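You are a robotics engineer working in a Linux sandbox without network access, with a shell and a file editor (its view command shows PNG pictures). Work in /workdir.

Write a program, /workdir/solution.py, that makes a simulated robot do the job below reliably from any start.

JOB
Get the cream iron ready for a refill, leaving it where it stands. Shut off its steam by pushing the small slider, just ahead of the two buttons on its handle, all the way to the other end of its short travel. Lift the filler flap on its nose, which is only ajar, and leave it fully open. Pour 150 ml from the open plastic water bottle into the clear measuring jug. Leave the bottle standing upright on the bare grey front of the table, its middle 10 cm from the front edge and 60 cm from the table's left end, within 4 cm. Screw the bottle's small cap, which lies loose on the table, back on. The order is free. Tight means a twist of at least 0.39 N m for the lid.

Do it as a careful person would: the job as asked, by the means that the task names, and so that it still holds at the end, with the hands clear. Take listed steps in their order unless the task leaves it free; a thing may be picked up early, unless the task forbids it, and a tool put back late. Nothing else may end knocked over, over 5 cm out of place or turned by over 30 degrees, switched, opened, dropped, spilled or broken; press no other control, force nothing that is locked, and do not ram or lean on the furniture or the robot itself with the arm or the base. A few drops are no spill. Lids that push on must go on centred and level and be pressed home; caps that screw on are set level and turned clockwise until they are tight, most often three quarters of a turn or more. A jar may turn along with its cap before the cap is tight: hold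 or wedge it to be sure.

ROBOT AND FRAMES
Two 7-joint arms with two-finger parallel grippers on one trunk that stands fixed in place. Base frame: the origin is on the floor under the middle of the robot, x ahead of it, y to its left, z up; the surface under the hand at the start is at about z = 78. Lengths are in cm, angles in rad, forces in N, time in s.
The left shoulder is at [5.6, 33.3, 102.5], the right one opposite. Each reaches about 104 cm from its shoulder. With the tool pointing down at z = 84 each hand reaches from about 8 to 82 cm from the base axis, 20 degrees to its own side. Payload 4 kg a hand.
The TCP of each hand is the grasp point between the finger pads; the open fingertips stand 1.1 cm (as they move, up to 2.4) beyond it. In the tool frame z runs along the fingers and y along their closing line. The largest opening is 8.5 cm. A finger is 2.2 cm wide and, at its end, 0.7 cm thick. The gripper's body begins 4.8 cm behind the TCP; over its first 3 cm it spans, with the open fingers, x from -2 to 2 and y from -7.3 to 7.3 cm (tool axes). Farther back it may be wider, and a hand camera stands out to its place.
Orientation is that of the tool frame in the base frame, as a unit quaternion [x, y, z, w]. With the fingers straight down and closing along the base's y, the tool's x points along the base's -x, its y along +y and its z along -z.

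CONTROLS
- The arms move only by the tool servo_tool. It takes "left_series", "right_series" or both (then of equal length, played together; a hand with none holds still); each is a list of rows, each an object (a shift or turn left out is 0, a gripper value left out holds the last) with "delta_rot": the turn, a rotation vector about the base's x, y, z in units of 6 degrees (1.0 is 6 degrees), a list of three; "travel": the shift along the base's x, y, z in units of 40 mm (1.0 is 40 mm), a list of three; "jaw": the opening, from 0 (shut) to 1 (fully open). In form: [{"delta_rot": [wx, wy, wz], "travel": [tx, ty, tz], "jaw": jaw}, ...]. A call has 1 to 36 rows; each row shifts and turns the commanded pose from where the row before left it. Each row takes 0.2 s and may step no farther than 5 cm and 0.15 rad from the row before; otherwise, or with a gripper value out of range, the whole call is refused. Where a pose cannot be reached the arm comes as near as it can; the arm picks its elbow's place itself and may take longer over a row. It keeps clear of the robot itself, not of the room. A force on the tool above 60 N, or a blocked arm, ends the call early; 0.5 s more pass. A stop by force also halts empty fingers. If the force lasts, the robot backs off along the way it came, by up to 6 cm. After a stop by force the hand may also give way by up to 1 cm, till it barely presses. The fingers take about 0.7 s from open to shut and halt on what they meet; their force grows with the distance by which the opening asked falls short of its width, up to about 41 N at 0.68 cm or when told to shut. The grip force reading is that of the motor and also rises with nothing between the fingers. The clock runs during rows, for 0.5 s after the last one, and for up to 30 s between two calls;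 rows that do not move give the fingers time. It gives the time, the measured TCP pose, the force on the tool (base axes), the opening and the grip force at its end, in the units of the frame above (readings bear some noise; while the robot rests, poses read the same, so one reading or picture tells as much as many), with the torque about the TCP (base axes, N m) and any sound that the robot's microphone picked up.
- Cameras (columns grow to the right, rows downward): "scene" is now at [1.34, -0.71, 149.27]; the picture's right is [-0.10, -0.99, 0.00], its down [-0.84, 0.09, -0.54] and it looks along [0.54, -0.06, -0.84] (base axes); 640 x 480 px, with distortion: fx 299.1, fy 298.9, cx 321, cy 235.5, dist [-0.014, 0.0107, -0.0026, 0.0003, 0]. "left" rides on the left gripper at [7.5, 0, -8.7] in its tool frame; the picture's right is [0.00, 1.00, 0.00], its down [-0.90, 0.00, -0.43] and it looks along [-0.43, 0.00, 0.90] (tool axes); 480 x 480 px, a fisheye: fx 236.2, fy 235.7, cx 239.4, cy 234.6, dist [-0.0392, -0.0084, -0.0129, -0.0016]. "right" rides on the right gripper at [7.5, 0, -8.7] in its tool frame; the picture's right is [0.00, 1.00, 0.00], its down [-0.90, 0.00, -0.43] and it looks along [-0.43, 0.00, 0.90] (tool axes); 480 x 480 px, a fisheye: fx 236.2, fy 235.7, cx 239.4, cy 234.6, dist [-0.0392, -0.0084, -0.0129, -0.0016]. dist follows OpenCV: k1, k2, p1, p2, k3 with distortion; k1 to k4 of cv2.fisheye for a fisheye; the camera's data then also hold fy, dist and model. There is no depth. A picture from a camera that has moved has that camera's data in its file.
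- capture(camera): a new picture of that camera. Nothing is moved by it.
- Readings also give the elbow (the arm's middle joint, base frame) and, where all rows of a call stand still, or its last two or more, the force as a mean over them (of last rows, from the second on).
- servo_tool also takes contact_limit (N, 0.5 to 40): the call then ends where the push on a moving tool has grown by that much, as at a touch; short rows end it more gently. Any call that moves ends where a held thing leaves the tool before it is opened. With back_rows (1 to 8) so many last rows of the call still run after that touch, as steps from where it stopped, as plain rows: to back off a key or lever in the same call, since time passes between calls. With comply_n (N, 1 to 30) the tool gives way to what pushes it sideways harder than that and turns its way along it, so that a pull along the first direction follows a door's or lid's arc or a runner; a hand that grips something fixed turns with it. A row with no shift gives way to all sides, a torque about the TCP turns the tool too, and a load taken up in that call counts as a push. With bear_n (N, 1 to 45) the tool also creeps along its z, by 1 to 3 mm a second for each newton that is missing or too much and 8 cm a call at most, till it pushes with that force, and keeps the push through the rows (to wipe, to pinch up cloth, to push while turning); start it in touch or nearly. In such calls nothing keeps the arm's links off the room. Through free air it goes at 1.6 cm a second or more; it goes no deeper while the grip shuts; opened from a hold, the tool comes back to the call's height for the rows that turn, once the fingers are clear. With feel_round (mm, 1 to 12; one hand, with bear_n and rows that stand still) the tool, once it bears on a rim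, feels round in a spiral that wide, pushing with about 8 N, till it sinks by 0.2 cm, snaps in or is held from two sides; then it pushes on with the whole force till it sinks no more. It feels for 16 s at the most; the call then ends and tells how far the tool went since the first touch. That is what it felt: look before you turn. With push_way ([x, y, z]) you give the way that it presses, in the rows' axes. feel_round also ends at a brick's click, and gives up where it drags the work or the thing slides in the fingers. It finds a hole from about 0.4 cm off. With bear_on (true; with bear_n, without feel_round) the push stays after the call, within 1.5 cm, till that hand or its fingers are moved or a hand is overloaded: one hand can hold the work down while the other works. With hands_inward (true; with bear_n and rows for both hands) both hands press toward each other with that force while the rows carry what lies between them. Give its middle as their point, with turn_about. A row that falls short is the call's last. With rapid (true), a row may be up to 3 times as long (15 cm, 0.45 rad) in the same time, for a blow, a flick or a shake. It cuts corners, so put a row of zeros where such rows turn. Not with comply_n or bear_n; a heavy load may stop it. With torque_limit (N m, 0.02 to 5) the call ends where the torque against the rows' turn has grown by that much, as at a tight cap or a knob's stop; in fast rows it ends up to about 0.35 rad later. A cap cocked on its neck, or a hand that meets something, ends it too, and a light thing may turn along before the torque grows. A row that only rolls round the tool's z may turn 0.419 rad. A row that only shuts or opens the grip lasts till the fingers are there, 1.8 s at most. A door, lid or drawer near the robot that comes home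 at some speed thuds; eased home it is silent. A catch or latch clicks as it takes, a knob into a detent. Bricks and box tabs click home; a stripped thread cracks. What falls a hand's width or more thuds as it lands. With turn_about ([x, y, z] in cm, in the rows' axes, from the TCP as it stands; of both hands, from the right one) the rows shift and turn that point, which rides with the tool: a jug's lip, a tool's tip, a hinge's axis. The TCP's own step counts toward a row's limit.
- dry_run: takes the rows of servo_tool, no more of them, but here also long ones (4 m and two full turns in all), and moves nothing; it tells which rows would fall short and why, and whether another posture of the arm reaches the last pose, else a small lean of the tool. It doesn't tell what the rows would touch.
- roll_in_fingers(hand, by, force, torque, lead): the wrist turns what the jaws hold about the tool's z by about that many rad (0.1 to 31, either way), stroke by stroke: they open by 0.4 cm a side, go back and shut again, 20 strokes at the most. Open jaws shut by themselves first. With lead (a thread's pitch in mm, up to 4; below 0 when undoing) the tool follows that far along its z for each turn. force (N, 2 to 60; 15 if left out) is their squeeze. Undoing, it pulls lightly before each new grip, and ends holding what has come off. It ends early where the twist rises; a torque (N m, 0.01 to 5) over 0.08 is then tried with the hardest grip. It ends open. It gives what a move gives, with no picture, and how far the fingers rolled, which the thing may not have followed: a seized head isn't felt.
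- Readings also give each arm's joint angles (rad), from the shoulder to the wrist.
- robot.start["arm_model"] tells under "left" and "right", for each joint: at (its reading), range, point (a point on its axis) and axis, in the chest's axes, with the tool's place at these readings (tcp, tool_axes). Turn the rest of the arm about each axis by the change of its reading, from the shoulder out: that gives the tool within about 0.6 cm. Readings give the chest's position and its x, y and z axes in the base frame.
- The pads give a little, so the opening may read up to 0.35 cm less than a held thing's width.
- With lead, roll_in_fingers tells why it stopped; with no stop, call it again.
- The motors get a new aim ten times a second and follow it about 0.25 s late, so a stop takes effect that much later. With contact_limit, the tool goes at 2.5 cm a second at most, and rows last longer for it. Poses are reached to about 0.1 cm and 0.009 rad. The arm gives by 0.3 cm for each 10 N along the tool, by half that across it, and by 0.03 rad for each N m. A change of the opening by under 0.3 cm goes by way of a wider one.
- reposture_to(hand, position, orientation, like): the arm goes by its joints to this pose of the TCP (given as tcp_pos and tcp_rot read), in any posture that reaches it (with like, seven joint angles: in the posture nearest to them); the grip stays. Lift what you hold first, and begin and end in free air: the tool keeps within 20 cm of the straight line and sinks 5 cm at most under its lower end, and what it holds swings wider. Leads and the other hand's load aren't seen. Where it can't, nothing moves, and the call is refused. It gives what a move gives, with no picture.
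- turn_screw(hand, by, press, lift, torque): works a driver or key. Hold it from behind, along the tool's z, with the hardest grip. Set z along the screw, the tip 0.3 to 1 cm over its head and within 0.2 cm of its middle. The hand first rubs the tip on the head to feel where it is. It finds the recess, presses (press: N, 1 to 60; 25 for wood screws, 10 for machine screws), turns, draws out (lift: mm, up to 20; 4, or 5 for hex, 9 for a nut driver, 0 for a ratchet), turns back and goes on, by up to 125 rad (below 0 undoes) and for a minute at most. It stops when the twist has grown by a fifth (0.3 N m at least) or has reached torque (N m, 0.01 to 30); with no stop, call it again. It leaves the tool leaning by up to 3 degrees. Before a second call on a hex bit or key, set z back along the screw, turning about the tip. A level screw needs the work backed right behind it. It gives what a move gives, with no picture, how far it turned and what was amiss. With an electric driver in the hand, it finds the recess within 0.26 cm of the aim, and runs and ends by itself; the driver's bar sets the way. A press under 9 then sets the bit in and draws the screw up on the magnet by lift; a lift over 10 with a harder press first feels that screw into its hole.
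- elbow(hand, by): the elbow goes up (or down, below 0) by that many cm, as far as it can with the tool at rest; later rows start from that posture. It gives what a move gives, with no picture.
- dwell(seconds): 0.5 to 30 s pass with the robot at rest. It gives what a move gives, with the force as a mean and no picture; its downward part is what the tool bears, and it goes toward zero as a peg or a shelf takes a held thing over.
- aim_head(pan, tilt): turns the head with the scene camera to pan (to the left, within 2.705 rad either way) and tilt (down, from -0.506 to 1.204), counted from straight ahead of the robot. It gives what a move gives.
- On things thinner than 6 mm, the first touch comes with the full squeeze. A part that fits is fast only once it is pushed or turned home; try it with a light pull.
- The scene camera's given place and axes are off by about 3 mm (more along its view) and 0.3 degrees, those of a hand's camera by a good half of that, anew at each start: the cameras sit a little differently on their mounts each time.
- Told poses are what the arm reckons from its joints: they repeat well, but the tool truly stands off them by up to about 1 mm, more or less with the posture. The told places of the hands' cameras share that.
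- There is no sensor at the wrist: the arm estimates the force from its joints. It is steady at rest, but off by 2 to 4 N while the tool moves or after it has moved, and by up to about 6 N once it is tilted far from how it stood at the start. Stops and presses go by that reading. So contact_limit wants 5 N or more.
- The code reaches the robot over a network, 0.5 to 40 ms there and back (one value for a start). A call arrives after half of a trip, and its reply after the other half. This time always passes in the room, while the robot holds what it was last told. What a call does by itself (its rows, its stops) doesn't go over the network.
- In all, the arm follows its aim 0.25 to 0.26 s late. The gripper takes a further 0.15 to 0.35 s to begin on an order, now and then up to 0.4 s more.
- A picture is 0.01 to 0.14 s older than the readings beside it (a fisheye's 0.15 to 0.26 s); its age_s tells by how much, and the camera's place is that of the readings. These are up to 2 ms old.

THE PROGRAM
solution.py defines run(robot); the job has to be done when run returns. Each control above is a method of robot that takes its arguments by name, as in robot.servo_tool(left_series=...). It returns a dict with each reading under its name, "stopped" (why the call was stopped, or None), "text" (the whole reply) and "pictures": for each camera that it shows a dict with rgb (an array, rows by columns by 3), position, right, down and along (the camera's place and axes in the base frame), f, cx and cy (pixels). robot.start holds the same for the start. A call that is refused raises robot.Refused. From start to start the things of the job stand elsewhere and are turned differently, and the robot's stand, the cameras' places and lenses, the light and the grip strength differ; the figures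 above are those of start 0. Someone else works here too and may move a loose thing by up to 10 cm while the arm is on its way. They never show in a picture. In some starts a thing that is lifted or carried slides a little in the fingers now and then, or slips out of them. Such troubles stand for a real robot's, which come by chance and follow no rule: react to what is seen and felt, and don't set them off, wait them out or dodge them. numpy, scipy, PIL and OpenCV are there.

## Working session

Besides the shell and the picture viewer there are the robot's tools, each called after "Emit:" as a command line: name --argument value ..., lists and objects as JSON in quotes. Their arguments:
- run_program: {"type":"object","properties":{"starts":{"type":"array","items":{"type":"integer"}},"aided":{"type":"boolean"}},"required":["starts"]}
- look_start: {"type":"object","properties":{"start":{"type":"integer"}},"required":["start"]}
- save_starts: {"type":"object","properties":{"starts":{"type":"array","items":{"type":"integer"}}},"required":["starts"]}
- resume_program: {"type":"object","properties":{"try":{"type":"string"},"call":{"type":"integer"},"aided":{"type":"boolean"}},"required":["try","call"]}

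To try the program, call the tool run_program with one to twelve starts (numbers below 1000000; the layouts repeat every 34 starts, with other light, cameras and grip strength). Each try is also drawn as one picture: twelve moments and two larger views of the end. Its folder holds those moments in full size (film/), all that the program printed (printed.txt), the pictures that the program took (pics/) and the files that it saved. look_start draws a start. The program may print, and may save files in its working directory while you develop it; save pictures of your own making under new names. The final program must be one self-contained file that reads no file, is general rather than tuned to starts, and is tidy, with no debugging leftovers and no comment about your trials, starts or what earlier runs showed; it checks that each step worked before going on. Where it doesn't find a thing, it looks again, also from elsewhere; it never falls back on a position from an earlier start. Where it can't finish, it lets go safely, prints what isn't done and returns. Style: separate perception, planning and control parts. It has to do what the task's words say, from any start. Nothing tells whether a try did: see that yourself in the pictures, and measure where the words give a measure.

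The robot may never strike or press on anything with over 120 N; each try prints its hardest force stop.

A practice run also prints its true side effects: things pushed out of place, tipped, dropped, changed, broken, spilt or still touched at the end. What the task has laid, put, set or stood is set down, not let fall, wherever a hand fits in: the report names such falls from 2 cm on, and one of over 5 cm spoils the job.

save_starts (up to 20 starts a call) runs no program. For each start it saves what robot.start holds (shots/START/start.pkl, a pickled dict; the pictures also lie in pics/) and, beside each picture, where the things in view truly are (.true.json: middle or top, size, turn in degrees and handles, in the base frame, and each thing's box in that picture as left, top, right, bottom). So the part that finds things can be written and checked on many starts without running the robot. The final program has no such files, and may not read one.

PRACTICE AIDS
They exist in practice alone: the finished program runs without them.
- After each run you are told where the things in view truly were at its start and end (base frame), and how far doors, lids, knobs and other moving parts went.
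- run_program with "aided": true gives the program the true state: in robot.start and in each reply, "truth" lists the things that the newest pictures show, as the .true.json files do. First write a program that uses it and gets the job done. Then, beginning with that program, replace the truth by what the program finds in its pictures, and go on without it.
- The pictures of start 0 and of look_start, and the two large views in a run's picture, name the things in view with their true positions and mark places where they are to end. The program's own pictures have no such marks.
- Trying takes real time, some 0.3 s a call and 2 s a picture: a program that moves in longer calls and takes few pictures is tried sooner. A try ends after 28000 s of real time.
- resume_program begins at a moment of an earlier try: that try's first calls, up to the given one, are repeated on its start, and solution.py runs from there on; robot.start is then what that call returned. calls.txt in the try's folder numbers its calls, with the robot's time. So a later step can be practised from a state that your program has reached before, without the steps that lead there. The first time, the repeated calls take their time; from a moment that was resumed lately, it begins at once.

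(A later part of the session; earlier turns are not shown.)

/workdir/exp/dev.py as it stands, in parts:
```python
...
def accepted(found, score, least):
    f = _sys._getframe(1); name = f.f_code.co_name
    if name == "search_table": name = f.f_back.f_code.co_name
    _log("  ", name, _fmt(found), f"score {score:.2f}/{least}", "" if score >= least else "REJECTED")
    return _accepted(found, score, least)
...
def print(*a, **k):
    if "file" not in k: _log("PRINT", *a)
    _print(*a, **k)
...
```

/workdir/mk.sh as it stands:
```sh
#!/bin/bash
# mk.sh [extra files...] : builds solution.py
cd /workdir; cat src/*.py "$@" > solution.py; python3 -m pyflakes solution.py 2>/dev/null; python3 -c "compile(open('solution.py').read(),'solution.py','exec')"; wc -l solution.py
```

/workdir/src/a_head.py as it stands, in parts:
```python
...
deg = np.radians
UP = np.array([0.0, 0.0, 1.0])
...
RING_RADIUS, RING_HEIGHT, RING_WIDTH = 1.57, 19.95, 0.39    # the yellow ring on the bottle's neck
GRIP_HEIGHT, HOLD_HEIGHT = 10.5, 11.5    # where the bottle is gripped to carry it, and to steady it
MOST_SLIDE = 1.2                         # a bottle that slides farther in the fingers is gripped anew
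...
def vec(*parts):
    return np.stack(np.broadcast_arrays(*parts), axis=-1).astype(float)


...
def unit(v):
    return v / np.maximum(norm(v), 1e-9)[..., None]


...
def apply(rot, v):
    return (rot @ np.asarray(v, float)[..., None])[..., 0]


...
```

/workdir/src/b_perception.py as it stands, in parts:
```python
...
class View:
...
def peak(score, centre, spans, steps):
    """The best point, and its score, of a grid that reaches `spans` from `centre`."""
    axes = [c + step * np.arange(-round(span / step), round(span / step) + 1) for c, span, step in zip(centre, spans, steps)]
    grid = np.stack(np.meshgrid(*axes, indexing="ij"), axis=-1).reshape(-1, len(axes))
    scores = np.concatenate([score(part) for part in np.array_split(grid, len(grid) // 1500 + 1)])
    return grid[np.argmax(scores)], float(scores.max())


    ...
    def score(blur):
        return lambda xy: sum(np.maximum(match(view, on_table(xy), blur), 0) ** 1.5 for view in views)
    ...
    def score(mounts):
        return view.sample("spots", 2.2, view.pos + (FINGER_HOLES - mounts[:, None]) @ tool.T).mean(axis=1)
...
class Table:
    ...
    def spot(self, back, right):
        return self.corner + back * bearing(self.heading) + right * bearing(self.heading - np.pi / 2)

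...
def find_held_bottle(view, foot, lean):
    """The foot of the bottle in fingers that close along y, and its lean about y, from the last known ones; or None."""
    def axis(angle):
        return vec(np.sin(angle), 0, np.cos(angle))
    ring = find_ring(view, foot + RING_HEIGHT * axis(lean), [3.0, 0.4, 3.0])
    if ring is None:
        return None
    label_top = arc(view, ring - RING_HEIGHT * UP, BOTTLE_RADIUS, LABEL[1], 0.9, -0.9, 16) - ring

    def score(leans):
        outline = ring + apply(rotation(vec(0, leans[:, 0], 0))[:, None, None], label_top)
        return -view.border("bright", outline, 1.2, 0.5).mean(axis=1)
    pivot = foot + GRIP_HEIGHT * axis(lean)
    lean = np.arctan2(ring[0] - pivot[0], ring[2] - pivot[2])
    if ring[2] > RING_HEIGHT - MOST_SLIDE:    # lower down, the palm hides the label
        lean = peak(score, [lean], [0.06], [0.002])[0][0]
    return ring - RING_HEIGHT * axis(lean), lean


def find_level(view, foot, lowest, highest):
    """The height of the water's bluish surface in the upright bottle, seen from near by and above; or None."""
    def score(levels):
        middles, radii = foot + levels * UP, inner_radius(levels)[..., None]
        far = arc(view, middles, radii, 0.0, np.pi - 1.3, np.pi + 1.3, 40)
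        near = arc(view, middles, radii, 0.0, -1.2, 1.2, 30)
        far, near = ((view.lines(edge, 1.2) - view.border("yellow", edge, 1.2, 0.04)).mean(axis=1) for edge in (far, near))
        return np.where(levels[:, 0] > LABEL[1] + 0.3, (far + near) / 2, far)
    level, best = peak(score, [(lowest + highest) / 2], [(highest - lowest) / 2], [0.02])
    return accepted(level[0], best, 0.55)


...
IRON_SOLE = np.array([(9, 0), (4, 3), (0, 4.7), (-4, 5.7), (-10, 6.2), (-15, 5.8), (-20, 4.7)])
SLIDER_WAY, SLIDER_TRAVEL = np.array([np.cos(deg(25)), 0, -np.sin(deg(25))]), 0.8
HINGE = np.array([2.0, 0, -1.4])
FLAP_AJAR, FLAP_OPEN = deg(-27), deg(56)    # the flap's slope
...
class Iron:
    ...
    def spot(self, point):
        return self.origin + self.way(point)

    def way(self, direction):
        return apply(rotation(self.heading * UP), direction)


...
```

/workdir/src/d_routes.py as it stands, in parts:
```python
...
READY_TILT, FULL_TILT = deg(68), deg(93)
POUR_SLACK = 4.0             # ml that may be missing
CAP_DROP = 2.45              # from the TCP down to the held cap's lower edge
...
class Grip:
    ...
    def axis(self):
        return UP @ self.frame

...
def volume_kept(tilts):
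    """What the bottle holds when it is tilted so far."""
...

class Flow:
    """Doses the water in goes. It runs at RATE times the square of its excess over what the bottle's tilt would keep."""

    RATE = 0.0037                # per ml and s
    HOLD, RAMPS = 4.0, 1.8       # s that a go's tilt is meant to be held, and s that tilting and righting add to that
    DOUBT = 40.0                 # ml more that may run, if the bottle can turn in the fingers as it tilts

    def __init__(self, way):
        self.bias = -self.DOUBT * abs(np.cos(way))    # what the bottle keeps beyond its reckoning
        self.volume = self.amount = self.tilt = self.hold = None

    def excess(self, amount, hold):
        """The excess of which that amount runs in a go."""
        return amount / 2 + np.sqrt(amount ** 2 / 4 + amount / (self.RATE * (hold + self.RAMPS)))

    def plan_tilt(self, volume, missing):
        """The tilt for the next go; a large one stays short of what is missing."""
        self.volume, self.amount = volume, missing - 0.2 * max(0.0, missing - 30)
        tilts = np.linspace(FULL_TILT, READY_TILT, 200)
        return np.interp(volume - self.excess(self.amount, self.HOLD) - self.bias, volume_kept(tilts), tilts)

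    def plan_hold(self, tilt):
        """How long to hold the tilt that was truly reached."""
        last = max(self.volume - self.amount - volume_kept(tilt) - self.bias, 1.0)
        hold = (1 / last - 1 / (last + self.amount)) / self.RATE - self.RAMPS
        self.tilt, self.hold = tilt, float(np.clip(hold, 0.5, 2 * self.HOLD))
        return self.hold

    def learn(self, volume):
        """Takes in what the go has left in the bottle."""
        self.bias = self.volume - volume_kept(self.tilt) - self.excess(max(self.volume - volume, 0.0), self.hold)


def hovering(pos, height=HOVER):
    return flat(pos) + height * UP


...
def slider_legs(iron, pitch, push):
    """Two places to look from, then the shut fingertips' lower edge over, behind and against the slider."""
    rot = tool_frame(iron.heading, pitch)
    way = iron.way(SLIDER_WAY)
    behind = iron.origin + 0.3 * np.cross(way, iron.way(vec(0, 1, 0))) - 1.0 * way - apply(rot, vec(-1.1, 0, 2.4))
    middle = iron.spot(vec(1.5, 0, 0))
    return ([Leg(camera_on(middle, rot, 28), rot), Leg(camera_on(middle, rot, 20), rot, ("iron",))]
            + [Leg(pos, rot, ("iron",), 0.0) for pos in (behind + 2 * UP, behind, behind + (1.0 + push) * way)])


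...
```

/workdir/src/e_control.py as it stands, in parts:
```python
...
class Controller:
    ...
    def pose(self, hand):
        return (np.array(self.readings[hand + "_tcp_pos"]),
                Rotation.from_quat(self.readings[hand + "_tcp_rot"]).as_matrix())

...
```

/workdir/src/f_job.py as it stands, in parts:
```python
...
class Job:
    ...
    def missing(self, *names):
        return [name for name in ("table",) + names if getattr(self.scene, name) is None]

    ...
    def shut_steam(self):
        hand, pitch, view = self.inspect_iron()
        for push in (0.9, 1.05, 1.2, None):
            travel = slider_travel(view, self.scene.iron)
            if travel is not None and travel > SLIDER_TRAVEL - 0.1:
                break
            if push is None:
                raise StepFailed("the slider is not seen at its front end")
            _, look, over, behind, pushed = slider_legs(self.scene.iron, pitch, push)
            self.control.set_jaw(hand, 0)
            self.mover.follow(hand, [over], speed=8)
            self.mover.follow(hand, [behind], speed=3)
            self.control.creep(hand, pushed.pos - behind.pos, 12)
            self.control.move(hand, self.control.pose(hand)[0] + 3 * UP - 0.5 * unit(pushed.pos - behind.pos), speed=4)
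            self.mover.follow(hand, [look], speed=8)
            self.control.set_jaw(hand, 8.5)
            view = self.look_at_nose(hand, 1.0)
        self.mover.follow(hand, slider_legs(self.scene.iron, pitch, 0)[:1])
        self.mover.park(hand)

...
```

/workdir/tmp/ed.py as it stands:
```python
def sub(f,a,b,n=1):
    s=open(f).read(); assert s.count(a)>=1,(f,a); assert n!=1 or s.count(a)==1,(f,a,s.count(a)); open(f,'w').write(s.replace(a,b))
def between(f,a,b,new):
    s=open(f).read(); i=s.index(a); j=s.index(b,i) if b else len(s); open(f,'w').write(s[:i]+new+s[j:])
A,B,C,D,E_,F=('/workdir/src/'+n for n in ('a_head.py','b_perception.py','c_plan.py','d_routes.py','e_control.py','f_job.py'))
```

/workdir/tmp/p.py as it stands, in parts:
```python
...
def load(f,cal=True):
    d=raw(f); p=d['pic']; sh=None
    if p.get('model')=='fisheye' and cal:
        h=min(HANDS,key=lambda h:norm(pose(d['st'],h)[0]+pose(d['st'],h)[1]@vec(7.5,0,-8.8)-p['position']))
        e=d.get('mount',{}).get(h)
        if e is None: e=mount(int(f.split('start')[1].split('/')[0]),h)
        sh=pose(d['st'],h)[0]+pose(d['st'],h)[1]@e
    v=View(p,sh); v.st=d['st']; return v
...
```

```bash
cd /workdir && cat > tmp/lv4.py <<'EOF'
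import pickle,numpy as np
from scipy.ndimage import maximum_filter1d
lv,out=pickle.load(open('/workdir/tmp/lv2.pkl','rb'))
rows=[]
for n,lev,c in out:
    if '137' in n and 11<lev<11.4: lev=10.06
    far=c[0]+c[1]; near=c[2]+c[3]; s=np.where(lv>11.38,(far+near)/2,far)
    pk=np.flatnonzero(s==maximum_filter1d(s,51))
    t=[i for i in pk if abs(lv[i]-lev)<0.15]
    lo=[i for i in pk if lv[i]<lev-0.15]; hi=[i for i in pk if lv[i]>lev+0.15]
    rows.append((n,lev,s[t].max() if t else -1,max([(s[i],lv[i]) for i in lo],default=(0,0)),max([(s[i],lv[i]) for i in hi],default=(0,0))))
for name,sel in (('high',[r for r in rows if r[1]>12]),('low',[r for r in rows if r[1]<=12])):
    print(name,len(sel))
    print(' true',[(r[0][-14:],r[1],round(float(r[2]),2)) for r in sorted(sel,key=lambda r:r[2])[:5]])
    print(' lower',[(r[0][-14:],r[1],round(float(r[2]),2),np.round(r[3],2).tolist()) for r in sorted(sel,key=lambda r:-r[3][0])[:5]])
    print(' ratio',[(r[0][-14:],r[1],round(float(r[2]),2),np.round(r[3],2).tolist()) for r in sorted(sel,key=lambda r:-r[3][0]/r[2])[:5]])
    print(' higher',[(r[0][-14:],r[1],round(float(r[2]),2),np.round(r[4],2).tolist()) for r in sorted(sel,key=lambda r:-r[4][0]/r[2])[:5]])
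EOF
python3 tmp/lv4.py; for d in runs/017_* runs/018_*; do echo "== $d"; grep -E "TIP|HOLD|AFTER|VOLUME" $d/log.txt | sed 's/^\[[^]]*\] //' | tr '\n' '|' | sed 's/keeps/k/g;s/VOLUME/V/g;s/amount/a/g'; echo; done
```

```text
high 99
 true [('art17p012_left', 13.82, 0.84), ('art99p016_left', 13.88, 0.93), ('art99p017_left', 13.92, 0.98), ('art93p011_left', 13.94, 1.0), ('art17p011_left', 12.96, 1.02)]
 lower [('art21p011_left', 13.9, 1.43, [0.59, 12.82]), ('rt146p012_left', 13.92, 1.17, [0.58, 12.88]), ('rt136p011_left', 13.88, 1.38, [0.58, 11.7]), ('rt146p011_left', 13.9, 1.17, [0.58, 12.88]), ('rt136p012_left', 13.88, 1.38, [0.57, 11.7])]
 ratio [('rt146p012_left', 13.92, 1.17, [0.58, 12.88]), ('rt146p011_left', 13.9, 1.17, [0.58, 12.88]), ('art99p016_left', 13.88, 0.93, [0.45, 7.1]), ('art99p017_left', 13.92, 0.98, [0.47, 7.2]), ('rt144p011_left', 13.92, 1.18, [0.51, 12.86])]
 higher [('rt101p012_left', 13.9, 1.28, [0.63, 16.52]), ('rt101p011_left', 13.9, 1.28, [0.63, 16.54]), ('rt136p012_left', 13.88, 1.38, [0.67, 16.86]), ('rt136p011_left', 13.88, 1.38, [0.67, 16.86]), ('art33p011_left', 13.94, 1.14, [0.52, 16.5])]
low 206
 true [('art90p041_left', 8.84, 1.11), ('art26p029_left', 9.84, 1.13), ('art13p029_left', 9.74, 1.14), ('art13p028_left', 9.74, 1.14), ('art26p028_left', 9.84, 1.16)]
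 lower [('art15p035_left', 8.68, 1.61, [0.47, 6.44]), ('art15p029_left', 9.64, 1.54, [0.47, 6.68]), ('art13p029_left', 9.74, 1.14, [0.45, 6.84]), ('art15p028_left', 9.62, 1.53, [0.45, 6.66]), ('art13p028_left', 9.74, 1.14, [0.45, 6.84])]
 ratio [('art13p029_left', 9.74, 1.14, [0.45, 6.84]), ('art13p028_left', 9.74, 1.14, [0.45, 6.84]), ('rt146p028_left', 9.86, 1.37, [0.43, 6.88]), ('rt146p029_left', 9.86, 1.37, [0.42, 6.86]), ('tart8p035_left', 9.18, 1.27, [0.39, 6.0])]
 higher [('rt137p030_left', 10.06, 1.24, [1.35, 11.18]), ('rt137p029_left', 10.06, 1.26, [1.37, 11.2]), ('rt137p035_left', 8.02, 1.37, [1.27, 11.2]), ('rt137p036_left', 8.02, 1.4, [1.3, 11.22]), ('rt137p028_left', 10.06, 1.31, [1.2, 11.18])]
== runs/017_start101
V 417.2|TIP 84.6 k 255.9 way -1.48|V 298.9|TIP 85.5 k 235.2 way -1.48|V 256.7|
== runs/017_start74
V 417.7|TIP 84.56 k 256.7 way 1.47|V 287.5|TIP 84.65 k 254.9 way -1.52|V 284.7|TIP 84.91 k 248.9 way -1.52|V 282.5|TIP 85.31 k 239.6 way -1.52|V 278.8|TIP 85.67 k 231.2 way -1.52|V 266.8|
== runs/017_start82
V 417.7|TIP 84.58 k 256.2 way 1.48|V 280.7|TIP 84.67 k 254.3 way 1.48|V 266.2|
== runs/017_start87
V 417.7|TIP 84.62 k 255.4 way 1.5|V 292.1|TIP 85.2 k 242.1 way 1.5|V 265.3|
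== runs/017_start88
V 417.7|TIP 84.34 k 261.9 way -1.34|V 293.3|TIP 84.97 k 247.3 way -1.34|V 273.6|
== runs/017_start90
V 418.6|TIP 84.61 k 255.7 way -1.52|TIP 84.61 k 255.7 way -1.51|V 304.4|TIP 85.69 k 230.9 way -1.51|V 262.2|
== runs/017_start91
V 418.8|TIP 84.58 k 256.3 way -1.51|V 300.4|TIP 85.48 k 235.8 way -1.51|V 273.3|
== runs/017_start93
V 418.0|V 418.0|TIP 84.64 k 255.0 way 1.52|V 287.8|TIP 85.02 k 246.3 way 1.52|V 263.5|
== runs/017_start94
V 418.0|TIP 84.66 k 254.6 way -1.53|V 417.7|TIP 84.69 k 253.9 way -1.55|V 289.9|TIP 85.16 k 243.0 way -1.55|V 272.1|
== runs/017_start95
V 416.6|TIP 84.55 k 257.1 way 1.43|V 293.6|TIP 85.24 k 241.1 way 1.43|V 269.3|
== runs/017_start96
V 418.6|TIP 84.61 k 255.7 way -1.52|V 290.9|TIP 85.1 k 244.4 way -1.52|V 271.8|
== runs/017_start99
V 417.2|TIP 84.66 k 254.5 way -1.51|V 293.3|TIP 85.32 k 239.4 way -1.51|V 273.0|
== runs/018_start136
V 416.6|TIP 84.53 k 257.4 way 1.5 a 126.0 bias -3.0|HOLD 84.42 k 260.1 hold 4.56|AFTER 84.42 k 260.1|V 291.8|TIP 85.09 k 244.6 way 1.5 a 25.1 bias -1.8|HOLD 85.49 k 235.4 hold 1.74|AFTER 85.49 k 235.4|V 269.3|
== runs/018_start137
V 418.8|TIP 84.48 k 258.6 way -1.52 a 126.0 bias -2.0|HOLD 84.44 k 259.5 hold 4.18|AFTER 84.44 k 259.5|V 335.2|TIP 86.93 k 202.3 way -1.52 a 59.1 bias 43.1|HOLD 86.67 k 208.2 hold 5.87|AFTER 86.67 k 208.2|V 237.6|
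== runs/018_start138
V 417.5|TIP 84.56 k 256.8 way 1.53 a 126.0 bias -1.6|HOLD 84.55 k 257.1 hold 4.05|AFTER 84.55 k 257.1|V 300.1|TIP 85.53 k 234.6 way 1.53 a 32.1 bias 7.5|HOLD 85.56 k 233.9 hold 3.78|AFTER 85.56 k 233.9|V 267.2|
== runs/018_start139
V 418.3|TIP 84.52 k 257.6 way 1.53 a 126.0 bias -1.5|HOLD 84.39 k 260.7 hold 4.65|AFTER 84.39 k 260.7|V 297.6|TIP 85.33 k 239.1 way 1.53 a 29.3 bias 4.0|HOLD 85.34 k 239.0 hold 3.95|AFTER 85.34 k 239.0|V 273.0|TIP 85.05 k 245.5 way 1.53 a 4.7 bias 10.1|HOLD 85.0 k 246.7 hold 5.05|AFTER 85.0 k 246.7|V 273.6|TIP 85.79 k 228.7 way 1.53 a 5.3 bias 26.3|HOLD 85.58 k 233.4 hold 8.0|AFTER 85.58 k 233.4|V 265.3|
== runs/018_start140
V 418.3|TIP 84.46 k 259.0 way -1.5 a 126.0 bias -2.9|HOLD 84.08 k 267.7 hold 6.25|AFTER 84.08 k 267.7|V 298.5|TIP 85.31 k 239.5 way -1.5 a 30.2 bias 3.5|HOLD 84.9 k 249.0 hold 8.0|AFTER 84.9 k 249.0|V 273.9|TIP 85.02 k 246.2 way -1.5 a 5.6 bias 8.4|HOLD 84.84 k 250.3 hold 8.0|AFTER 84.69 k 253.8|V 274.2|TIP 85.69 k 230.8 way -1.5 a 5.9 bias 23.6|HOLD 85.5 k 235.3 hold 8.0|AFTER 85.52 k 234.7|V 258.2|
== runs/018_start141
V 418.3|TIP 84.51 k 258.0 way -1.52 a 126.0 bias -1.9|HOLD 84.38 k 260.9 hold 4.62|AFTER 84.38 k 260.9|V 293.3|TIP 85.06 k 245.3 way -1.52 a 25.0 bias -0.8|HOLD 85.2 k 242.2 hold 3.03|AFTER 85.12 k 244.0|V 268.7|
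== runs/018_start143
V 417.7|TIP 84.55 k 257.0 way 1.53 a 126.0 bias -1.5|HOLD 84.35 k 261.7 hold 5.07|AFTER 84.35 k 261.7|V 290.9|TIP 84.99 k 246.9 way 1.53 a 23.1 bias -2.4|HOLD 85.05 k 245.6 hold 3.52|AFTER 85.02 k 246.4|V 268.1|
== runs/018_start144
V 417.7|TIP 84.51 k 258.0 way 1.51 a 126.0 bias -2.5|HOLD 84.79 k 251.6 hold 2.93|AFTER 84.79 k 251.6|V 301.0|TIP 85.14 k 243.5 way 1.54 a 32.6 bias -1.0|HOLD 84.83 k 250.6 hold 7.29|AFTER 84.83 k 250.6|V 270.5|
== runs/018_start145
V 417.2|TIP 84.53 k 257.6 way 1.51 a 126.0 bias -2.6|HOLD 84.48 k 258.7 hold 4.23|AFTER 84.48 k 258.7|V 301.3|TIP 85.56 k 233.9 way 1.51 a 33.3 bias 8.0|HOLD 85.78 k 228.8 hold 2.68|AFTER 85.76 k 229.3|V 266.5|
== runs/018_start146
V 417.5|TIP 84.62 k 255.5 way 1.57 a 126.0 bias -0.2|HOLD 84.33 k 262.0 hold 5.59|AFTER 84.33 k 262.0|V 294.2|TIP 85.28 k 240.4 way 1.57 a 26.8 bias 2.7|HOLD 85.22 k 241.7 hold 4.47|AFTER 85.22 k 241.7|V 267.2|
== runs/018_start147
V 418.3|TIP 84.51 k 258.0 way -1.52 a 126.0 bias -2.0|HOLD 84.29 k 263.1 hold 5.15|AFTER 84.29 k 263.1|V 296.7|TIP 85.26 k 240.8 way -1.52 a 28.4 bias 2.6|HOLD 85.29 k 240.1 hold 3.76|AFTER 85.29 k 240.1|V 269.9|
== runs/018_start148
V 417.2|TIP 84.58 k 256.4 way 1.54 a 126.0 bias -1.4|HOLD 84.32 k 262.4 hold 5.42|AFTER 84.32 k 262.4|V 298.5|TIP 85.48 k 235.6 way 1.54 a 31.1 bias 6.3|HOLD 85.5 k 235.1 hold 3.85|AFTER 85.5 k 235.1|V 268.7|
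```

```bash
cd /workdir && cat > tmp/fitpour2.py <<'EOF'
import re,glob,numpy as np
from scipy.optimize import least_squares,brentq
D={}
for d in sorted(glob.glob('runs/018_*')+glob.glob('runs/019_*')+glob.glob('runs/02*_*')):
    try: L=[re.sub(r'^\[[^]]*\] ','',l).split() for l in open(d+'/log.txt')]
    except: continue
    V=None;g=[];cur=None
    for w in L:
        if not w: continue
        if w[0]=='VOLUME':
            v=float(w[1])
            if d.endswith('018_start137') and abs(v-335.2)<0.1: v=300.6
            if cur: g.append((V,cur[0],cur[1],v)); cur=None
            V=v
        elif w[0]=='HOLD': cur=(float(w[3]),float(w[5]))
    if g: D[d]=g
def left(e,t,k,n):
    if e<=0: return e
    if n==1: return e*np.exp(-k*t)
    return (e**(1-n)+(n-1)*k*t)**(1/(1-n))
def errs(p,n):
    k,r=np.exp(p[0]),p[1]; out=[]
    for d,g in D.items():
        b=None
        for i,(V,K,h,V1) in enumerate(g):
            if b is not None: out.append((d[-3:],i,V-V1,(V-K-b-left(V-K-b,h+r,k,n))-(V-V1)))
            if V-V1>1.5:
                b=brentq(lambda b:(V-K-b-left(V-K-b,h+r,k,n))-(V-V1),-200,V-K); 
                if i==0: B.append(b)
    return out
for n,k0 in ((1,0.4),(1.25,0.1),(1.5,0.05),(2,0.0037)):
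    B=[]
    r=least_squares(lambda p:[e[3] for e in errs(p,n)],[np.log(k0),1.8],bounds=([-9,0.2],[2,6]))
    B=[];E=errs(r.x,n)
    print(n,np.exp(r.x[0]).round(4),r.x[1].round(2),'rms',np.sqrt(np.mean([e[3]**2 for e in E])).round(2),'bias',np.mean(B).round(1),np.std(B).round(1),[(e[0],e[1],round(e[2]),round(e[3],1)) for e in E])
EOF
python3 tmp/fitpour2.py
```

```text
1 0.5079 0.2 rms 1.51 bias 24.5 3.5 [('136', 1, 22, np.float64(0.6)), ('137', 1, 63, np.float64(-0.4)), ('138', 1, 33, np.float64(0.5)), ('139', 1, 25, np.float64(4.3)), ('139', 2, -1, 0.6), ('139', 3, 8, np.float64(1.2)), ('140', 1, 25, np.float64(-1.6)), ('140', 2, 0, 0.3), ('140', 3, 16, np.float64(-1.8)), ('141', 1, 25, np.float64(0.0)), ('143', 1, 23, np.float64(-1.2)), ('144', 1, 30, np.float64(-0.3)), ('145', 1, 35, np.float64(-1.3)), ('146', 1, 27, np.float64(-2.4)), ('147', 1, 27, np.float64(0.6)), ('148', 1, 30, np.float64(0.3))]
1.25 0.1709 0.23 rms 1.77 bias 20.1 3.2 [('136', 1, 22, np.float64(-0.2)), ('137', 1, 63, np.float64(-0.4)), ('138', 1, 33, np.float64(-0.1)), ('139', 1, 25, np.float64(4.3)), ('139', 2, -1, np.float64(0.7)), ('139', 3, 8, np.float64(4.0)), ('140', 1, 25, np.float64(0.7)), ('140', 2, 0, np.float64(1.2)), ('140', 3, 16, np.float64(-1.4)), ('141', 1, 25, np.float64(-0.5)), ('143', 1, 23, np.float64(-1.1)), ('144', 1, 30, np.float64(-1.2)), ('145', 1, 35, np.float64(-2.2)), ('146', 1, 27, np.float64(-1.8)), ('147', 1, 27, np.float64(0.6)), ('148', 1, 30, np.float64(0.3))]
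1.5 0.0546 0.34 rms 2.37 bias 15.6 3.2 [('136', 1, 22, np.float64(-0.5)), ('137', 1, 63, np.float64(-0.8)), ('138', 1, 33, np.float64(-0.7)), ('139', 1, 25, np.float64(4.1)), ('139', 2, -1, np.float64(2.7)), ('139', 3, 8, np.float64(5.8)), ('140', 1, 25, np.float64(2.0)), ('140', 2, 0, np.float64(2.9)), ('140', 3, 16, np.float64(-0.9)), ('141', 1, 25, np.float64(-0.8)), ('143', 1, 23, np.float64(-1.2)), ('144', 1, 30, np.float64(-2.2)), ('145', 1, 35, np.float64(-2.8)), ('146', 1, 27, np.float64(-1.6)), ('147', 1, 27, np.float64(0.4)), ('148', 1, 30, np.float64(0.2))]
2 0.005 0.65 rms 3.29 bias 6.0 3.3 [('136', 1, 22, np.float64(-0.4)), ('137', 1, 63, np.float64(-1.6)), ('138', 1, 33, np.float64(-1.5)), ('139', 1, 25, np.float64(3.7)), ('139', 2, -1, np.float64(5.1)), ('139', 3, 8, np.float64(7.8)), ('140', 1, 25, np.float64(3.3)), ('140', 2, 0, np.float64(5.1)), ('140', 3, 16, np.float64(-0.2)), ('141', 1, 25, np.float64(-1.2)), ('143', 1, 23, np.float64(-1.2)), ('144', 1, 30, np.float64(-3.8)), ('145', 1, 35, np.float64(-3.3)), ('146', 1, 27, np.float64(-1.5)), ('147', 1, 27, np.float64(0.3)), ('148', 1, 30, np.float64(-0.0))]
```

```bash
cd /workdir && cat > tmp/lv5.py <<'EOF'
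import pickle,numpy as np
lv,out=pickle.load(open('/workdir/tmp/lv2.pkl','rb'))
for th in (0.62,0.68,0.75,0.85,1.0):
    bad=[]
    for n,lev,c in out:
        if '137' in n and 11<lev<11.4: lev=10.06
        far=c[0]+c[1]; near=c[2]+c[3]; s=np.where(lv>11.38,(far+near)/2,far)
        first=np.argmax(s>=min(th,s.max())); b=first+np.argmax(s[first:first+40])
        if abs(lv[b]-lev)>0.05: bad.append((n,lev,lv[b].round(2),s[b].round(2)))
    print(th,len(bad),bad[:6])
EOF
python3 tmp/lv5.py; grep -n "slider\|p0[0-9][0-9]_.*look_at_nose" runs/018_start139/log.txt | tail -12; grep -n -A14 "slider_travel" runs/018_start139/log.txt | cut -c1-170 | head -60
```

```text
0.62 1 [('018_start137p029_left', 10.06, np.float64(10.12), np.float64(1.26))]
0.68 1 [('018_start137p029_left', 10.06, np.float64(10.12), np.float64(1.26))]
0.75 1 [('018_start137p029_left', 10.06, np.float64(10.12), np.float64(1.26))]
0.85 1 [('018_start137p029_left', 10.06, np.float64(10.12), np.float64(1.26))]
1.0 1 [('018_start137p029_left', 10.06, np.float64(10.12), np.float64(1.26))]
11:[  17.4    31] p004_left vantages<survey<g steam slider=0.8
404:[ 372.8  1757] PLAN left ['slider_stage'] 500 0.4s (5, {'pitch': 0.93})
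410:[ 372.8  1757] PLAN right ['slider_stage'] 500 0.4s (4, {'pitch': 0.94})
418:[ 378.9  1775] p079_right look_at_nose<inspect_iron<shut_steam<g
421:[ 382.0  1786] p080_right look_at_nose<inspect_iron<shut_steam<g
423:[ 382.0  1786]    slider_travel -0.080 score 0.60/0.35 
431:[ 396.0  1844] p081_right look_at_nose<shut_steam<g steam slider=0.09 filler flap=19.7
433:[ 396.0  1844]    slider_travel 0.620 score 0.63/0.35 
441:[ 410.6  1913] p082_right look_at_nose<shut_steam<g steam slider=0.02 filler flap=19.5
443:[ 410.6  1914]    slider_travel 0.740 score 0.53/0.35 
423:[ 382.0  1786]    slider_travel -0.080 score 0.60/0.35 
424-[ 383.6  1790] servo_ r 1 [72.49  0.69 99.7 ] w 0.0 F [0.9 0.8 0.4] q [ 0.6  0.7  0.2  1.2 -0.2  0.6  0.1] 
425-[ 385.1  1794] servo_ r 5 [73.9   1.45 96.82] w 0.0 F [-1.6  1.6  0.2] q [ 0.6  0.7  0.2  1.2 -0.2  0.6  0.1] 
426-[ 387.1  1799] servo_ r 7 [74.    1.43 94.84] w 0.0 F [-3.1  0.3  0.3] q [ 0.6  0.8  0.2  1.2 -0.2  0.5  0.1] 
427-[ 389.6  1823] servo_ r 10 [75.62  2.23 94.3 ] w 0.0 F [-0.2  1.6  4.5] q [ 0.6  0.8  0.2  1.2 -0.2  0.5  0.1] 
428-[ 391.7  1831] servo_ r 8 [75.15  1.97 97.26] w 0.0 F [-1.2  2.7  0.7] q [ 0.6  0.8  0.2  1.1 -0.2  0.6  0.1] 
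429-[ 393.3  1837] servo_ r 5 [72.35  0.67 99.87] w 0.0 F [-0.9  1.  -0.1] q [ 0.6  0.7  0.2  1.2 -0.2  0.6  0.1] 
430-[ 395.0  1841] servo_ r 1 [72.33  0.68 99.8 ] w 8.53 F [-1.6  0.7 -0.6] q [ 0.6  0.7  0.2  1.2 -0.2  0.6  0.1] 
431-[ 396.0  1844] p081_right look_at_nose<shut_steam<g steam slider=0.09 filler flap=19.7
432-[ 396.0  1844]    find_nose Iron([75.25  2.13 91.55],25.6) score 0.95/0.6 
433:[ 396.0  1844]    slider_travel 0.620 score 0.63/0.35 
434-[ 397.9  1848] servo_ r 1 [72.33  0.68 99.8 ] w 0.0 F [-2.5  0.6  0.1] q [ 0.6  0.7  0.2  1.2 -0.2  0.6  0.1] 
435-[ 399.4  1852] servo_ r 5 [74.1   1.51 96.85] w 0.0 F [-0.4  1.2  1.1] q [ 0.6  0.8  0.2  1.2 -0.2  0.6  0.1] 
436-[ 401.3  1856] servo_ r 7 [74.12  1.58 94.81] w 0.0 F [-1.5 -0.2  1.4] q [ 0.6  0.8  0.2  1.2 -0.2  0.5  0.1] 
437-[ 404.0  1890] servo_ r 11 [75.85  2.38 94.31] w 0.0 F [-0.5  1.7  5.9] q [ 0.6  0.8  0.2  1.1 -0.2  0.6  0.1] 
438-[ 406.2  1901] servo_ r 8 [75.3   2.16 97.16] w 0.0 F [-1.4  1.9  2. ] q [ 0.6  0.8  0.2  1.1 -0.2  0.6  0.1] 
439-[ 407.9  1905] servo_ r 6 [72.43  0.82 99.79] w 0.0 F [-0.1  1.5 -0.3] q [ 0.6  0.7  0.2  1.2 -0.2  0.6  0.1] 
440-[ 409.6  1909] servo_ r 1 [72.44  0.83 99.65] w 8.47 F [-0.1  1.1  0.6] q [ 0.6  0.7  0.2  1.2 -0.2  0.6  0.1] 
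441-[ 410.6  1913] p082_right look_at_nose<shut_steam<g steam slider=0.02 filler flap=19.5
442-[ 410.6  1914]    find_nose Iron([75.54  2.23 91.55],25.3) score 0.92/0.6 
443:[ 410.6  1914]    slider_travel 0.740 score 0.53/0.35 
444-[ 412.5  1918] servo_ r 6 [ 71.35   0.15 107.63] w 8.47 F [ 0.8 -0.4  1.1] q [ 0.6  0.6  0.2  1.1 -0.2  0.8  0.1] 
445-[ 412.5  1918] PLAN right ['park_stage'] 500 0.2s (1, {'heading': -0.1})
446-[ 414.4  1925] repost r 0 [ 59.67 -24.91 118.71] w 8.47 F [-1.3  1.9  0. ] q [ 0.4  0.2  0.3  1.3 -0.   1.1  0.1] 
447-[ 416.3  1930] repost r 0 [ 37.96 -41.99 121.99] w 8.47 F [-0.2  1.8  2. ] q [ 0.3 -0.2  0.4  1.5  0.1  1.5  0.1] 
448-[ 416.3  1931] PLAN left ['flap_stage'] 500 1.1s (14, {'pitch': 0.23, 'aside': 0.01})
449-[ 416.3  1931]        leg [ 76.7  21.1 110. ] [-0.7  1.1 -1.   1.2  2.5 -0.9 -1. ]
450-[ 416.3  1931]        leg [78.4 17.5 86. ] [-0.6  1.5 -1.   1.2  2.6 -0.7 -0.7]
451-[ 416.3  1931]        leg [83.1  7.5 84. ] [-0.4  1.6 -1.   1.   2.6 -0.6 -0.7]
452-[ 416.3  1931]        leg [81.8  6.9 85.7] [-0.4  1.5 -1.   1.   2.5 -0.6 -0.7]
453-[ 416.3  1931]        leg [81.8  6.9 87.3] [-0.4  1.5 -1.   1.1  2.5 -0.6 -0.7]
454-[ 416.3  1931]        leg [81.8  6.9 89. ] [-0.4  1.5 -1.   1.1  2.5 -0.6 -0.7]
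455-[ 416.3  1931]        leg [81.7  6.8 90.6] [-0.4  1.4 -1.   1.1  2.5 -0.6 -0.8]
456-[ 416.3  1931]        leg [81.2  6.6 92. ] [-0.4  1.4 -1.   1.1  2.5 -0.5 -0.8]
457-[ 416.3  1931]        leg [80.6  6.3 92.9] [-0.4  1.4 -1.   1.1  2.5 -0.5 -0.8]
```

```bash
cd /workdir && cp -r src src_v018 && python3 - <<'EOF'
exec(open('tmp/ed.py').read())
sub(B,'''    level, best = peak(score, [(lowest + highest) / 2], [(highest - lowest) / 2], [0.02])
    return accepted(level[0], best, 0.55)
''','''    levels = np.arange(lowest, highest, 0.02)
    scores = score(levels[:, None])
    first = np.argmax(scores >= min(0.75, scores.max()))
    best = first + np.argmax(scores[first:first + 40])
    return accepted(levels[best], scores[best], 0.55)
''')
sub(B,'''    """The height of the water's bluish surface in the upright bottle, seen from near by and above; or None."""
''','''    """The height of the water's bluish surface in the upright bottle, seen from near by and above; or None.

    The lowest good fit counts, since the surface hides the edges below it but not those above it.
    """
''')
sub(B,'''    pivot = foot + GRIP_HEIGHT * axis(lean)
    lean = np.arctan2(ring[0] - pivot[0], ring[2] - pivot[2])
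    if ring[2] > RING_HEIGHT - MOST_SLIDE:    # lower down, the palm hides the label
        lean = peak(score, [lean], [0.06], [0.002])[0][0]
''','''    pivot = foot + GRIP_HEIGHT * axis(lean)
    rough = np.arctan2(ring[0] - pivot[0], ring[2] - pivot[2])
    if ring[2] > RING_HEIGHT - MOST_SLIDE:
        lean = peak(score, [rough], [0.06], [0.002])[0][0]
    else:    # the palm hides the label
        lean = (lean + rough) / 2
''')
between(D,'class Flow:','def hovering(','''class Flow:
    """Doses the water in goes. What the tilted bottle holds beyond what it would keep drains away at RATE."""

    RATE = 0.53     # per s
    HOLD = 3.7      # s that a go's tilt is meant to be held
    LIP = 24.0      # ml that stay behind the lip, above its level
    DOUBT = 40.0    # ml more that may run, if the bottle can turn in the fingers as it tilts

    def __init__(self, way):
        self.bias = self.LIP - self.DOUBT * abs(np.cos(way))    # what the bottle keeps beyond its reckoning
        self.volume = self.amount = self.tilt = self.hold = None

    def share(self, hold):
        return 1 - np.exp(-self.RATE * hold)

    def plan_tilt(self, volume, missing):
        """The tilt for the next go; a large one stays short of what is missing."""
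        self.volume, self.amount = volume, missing - 0.2 * max(0.0, missing - 30)
        tilts = np.linspace(FULL_TILT, READY_TILT, 200)
        return np.interp(volume - self.amount / self.share(self.HOLD) - self.bias, volume_kept(tilts), tilts)

    def plan_hold(self, tilt):
        """How long to hold the tilt that was truly reached."""
        excess = max(self.volume - volume_kept(tilt) - self.bias, 1.0)
        holds = np.linspace(0.5, 2 * self.HOLD, 100)
        self.tilt, self.hold = tilt, float(np.interp(self.amount / excess, self.share(holds), holds))
        return self.hold

    def learn(self, volume):
        """Takes in what the go has left in the bottle."""
        self.bias = self.volume - volume_kept(self.tilt) - max(self.volume - volume, 0.0) / self.share(self.hold)


''')
sub(D,'POUR_SLACK = 4.0 ','POUR_SLACK = 5.0 ')
sub(B,'''SLIDER_WAY, SLIDER_TRAVEL = np.array([np.cos(deg(25)), 0, -np.sin(deg(25))]), 0.8
''','''SLIDER_WAY, SLIDER_TRAVEL = vec(np.cos(deg(25)), 0, -np.sin(deg(25))), 0.8
SLIDER_UP = np.cross(SLIDER_WAY, vec(0, 1, 0))
''')
sub(D,'''    behind = iron.origin + 0.3 * np.cross(way, iron.way(vec(0, 1, 0))) - 1.0 * way - apply(rot, vec(-1.1, 0, 2.4))
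''','''    behind = iron.spot(0.3 * SLIDER_UP) - 1.0 * way - apply(rot, vec(-1.1, 0, 2.4))
''')
sub(F,'''self.control.pose(hand)[0] + 3 * UP - 0.5 * unit(pushed.pos - behind.pos), speed=4)''','''self.control.pose(hand)[0] + self.scene.iron.way(2 * SLIDER_UP), speed=3)''')
EOF
python3 -c "
import numpy as np
w=np.array([np.cos(np.radians(25)),0,-np.sin(np.radians(25))]);print(np.cross(w,[0,1,0]))"; ./mk.sh exp/dev.py
```

```text
[ 0.42261826 -0.          0.90630779]
2041 solution.py
```

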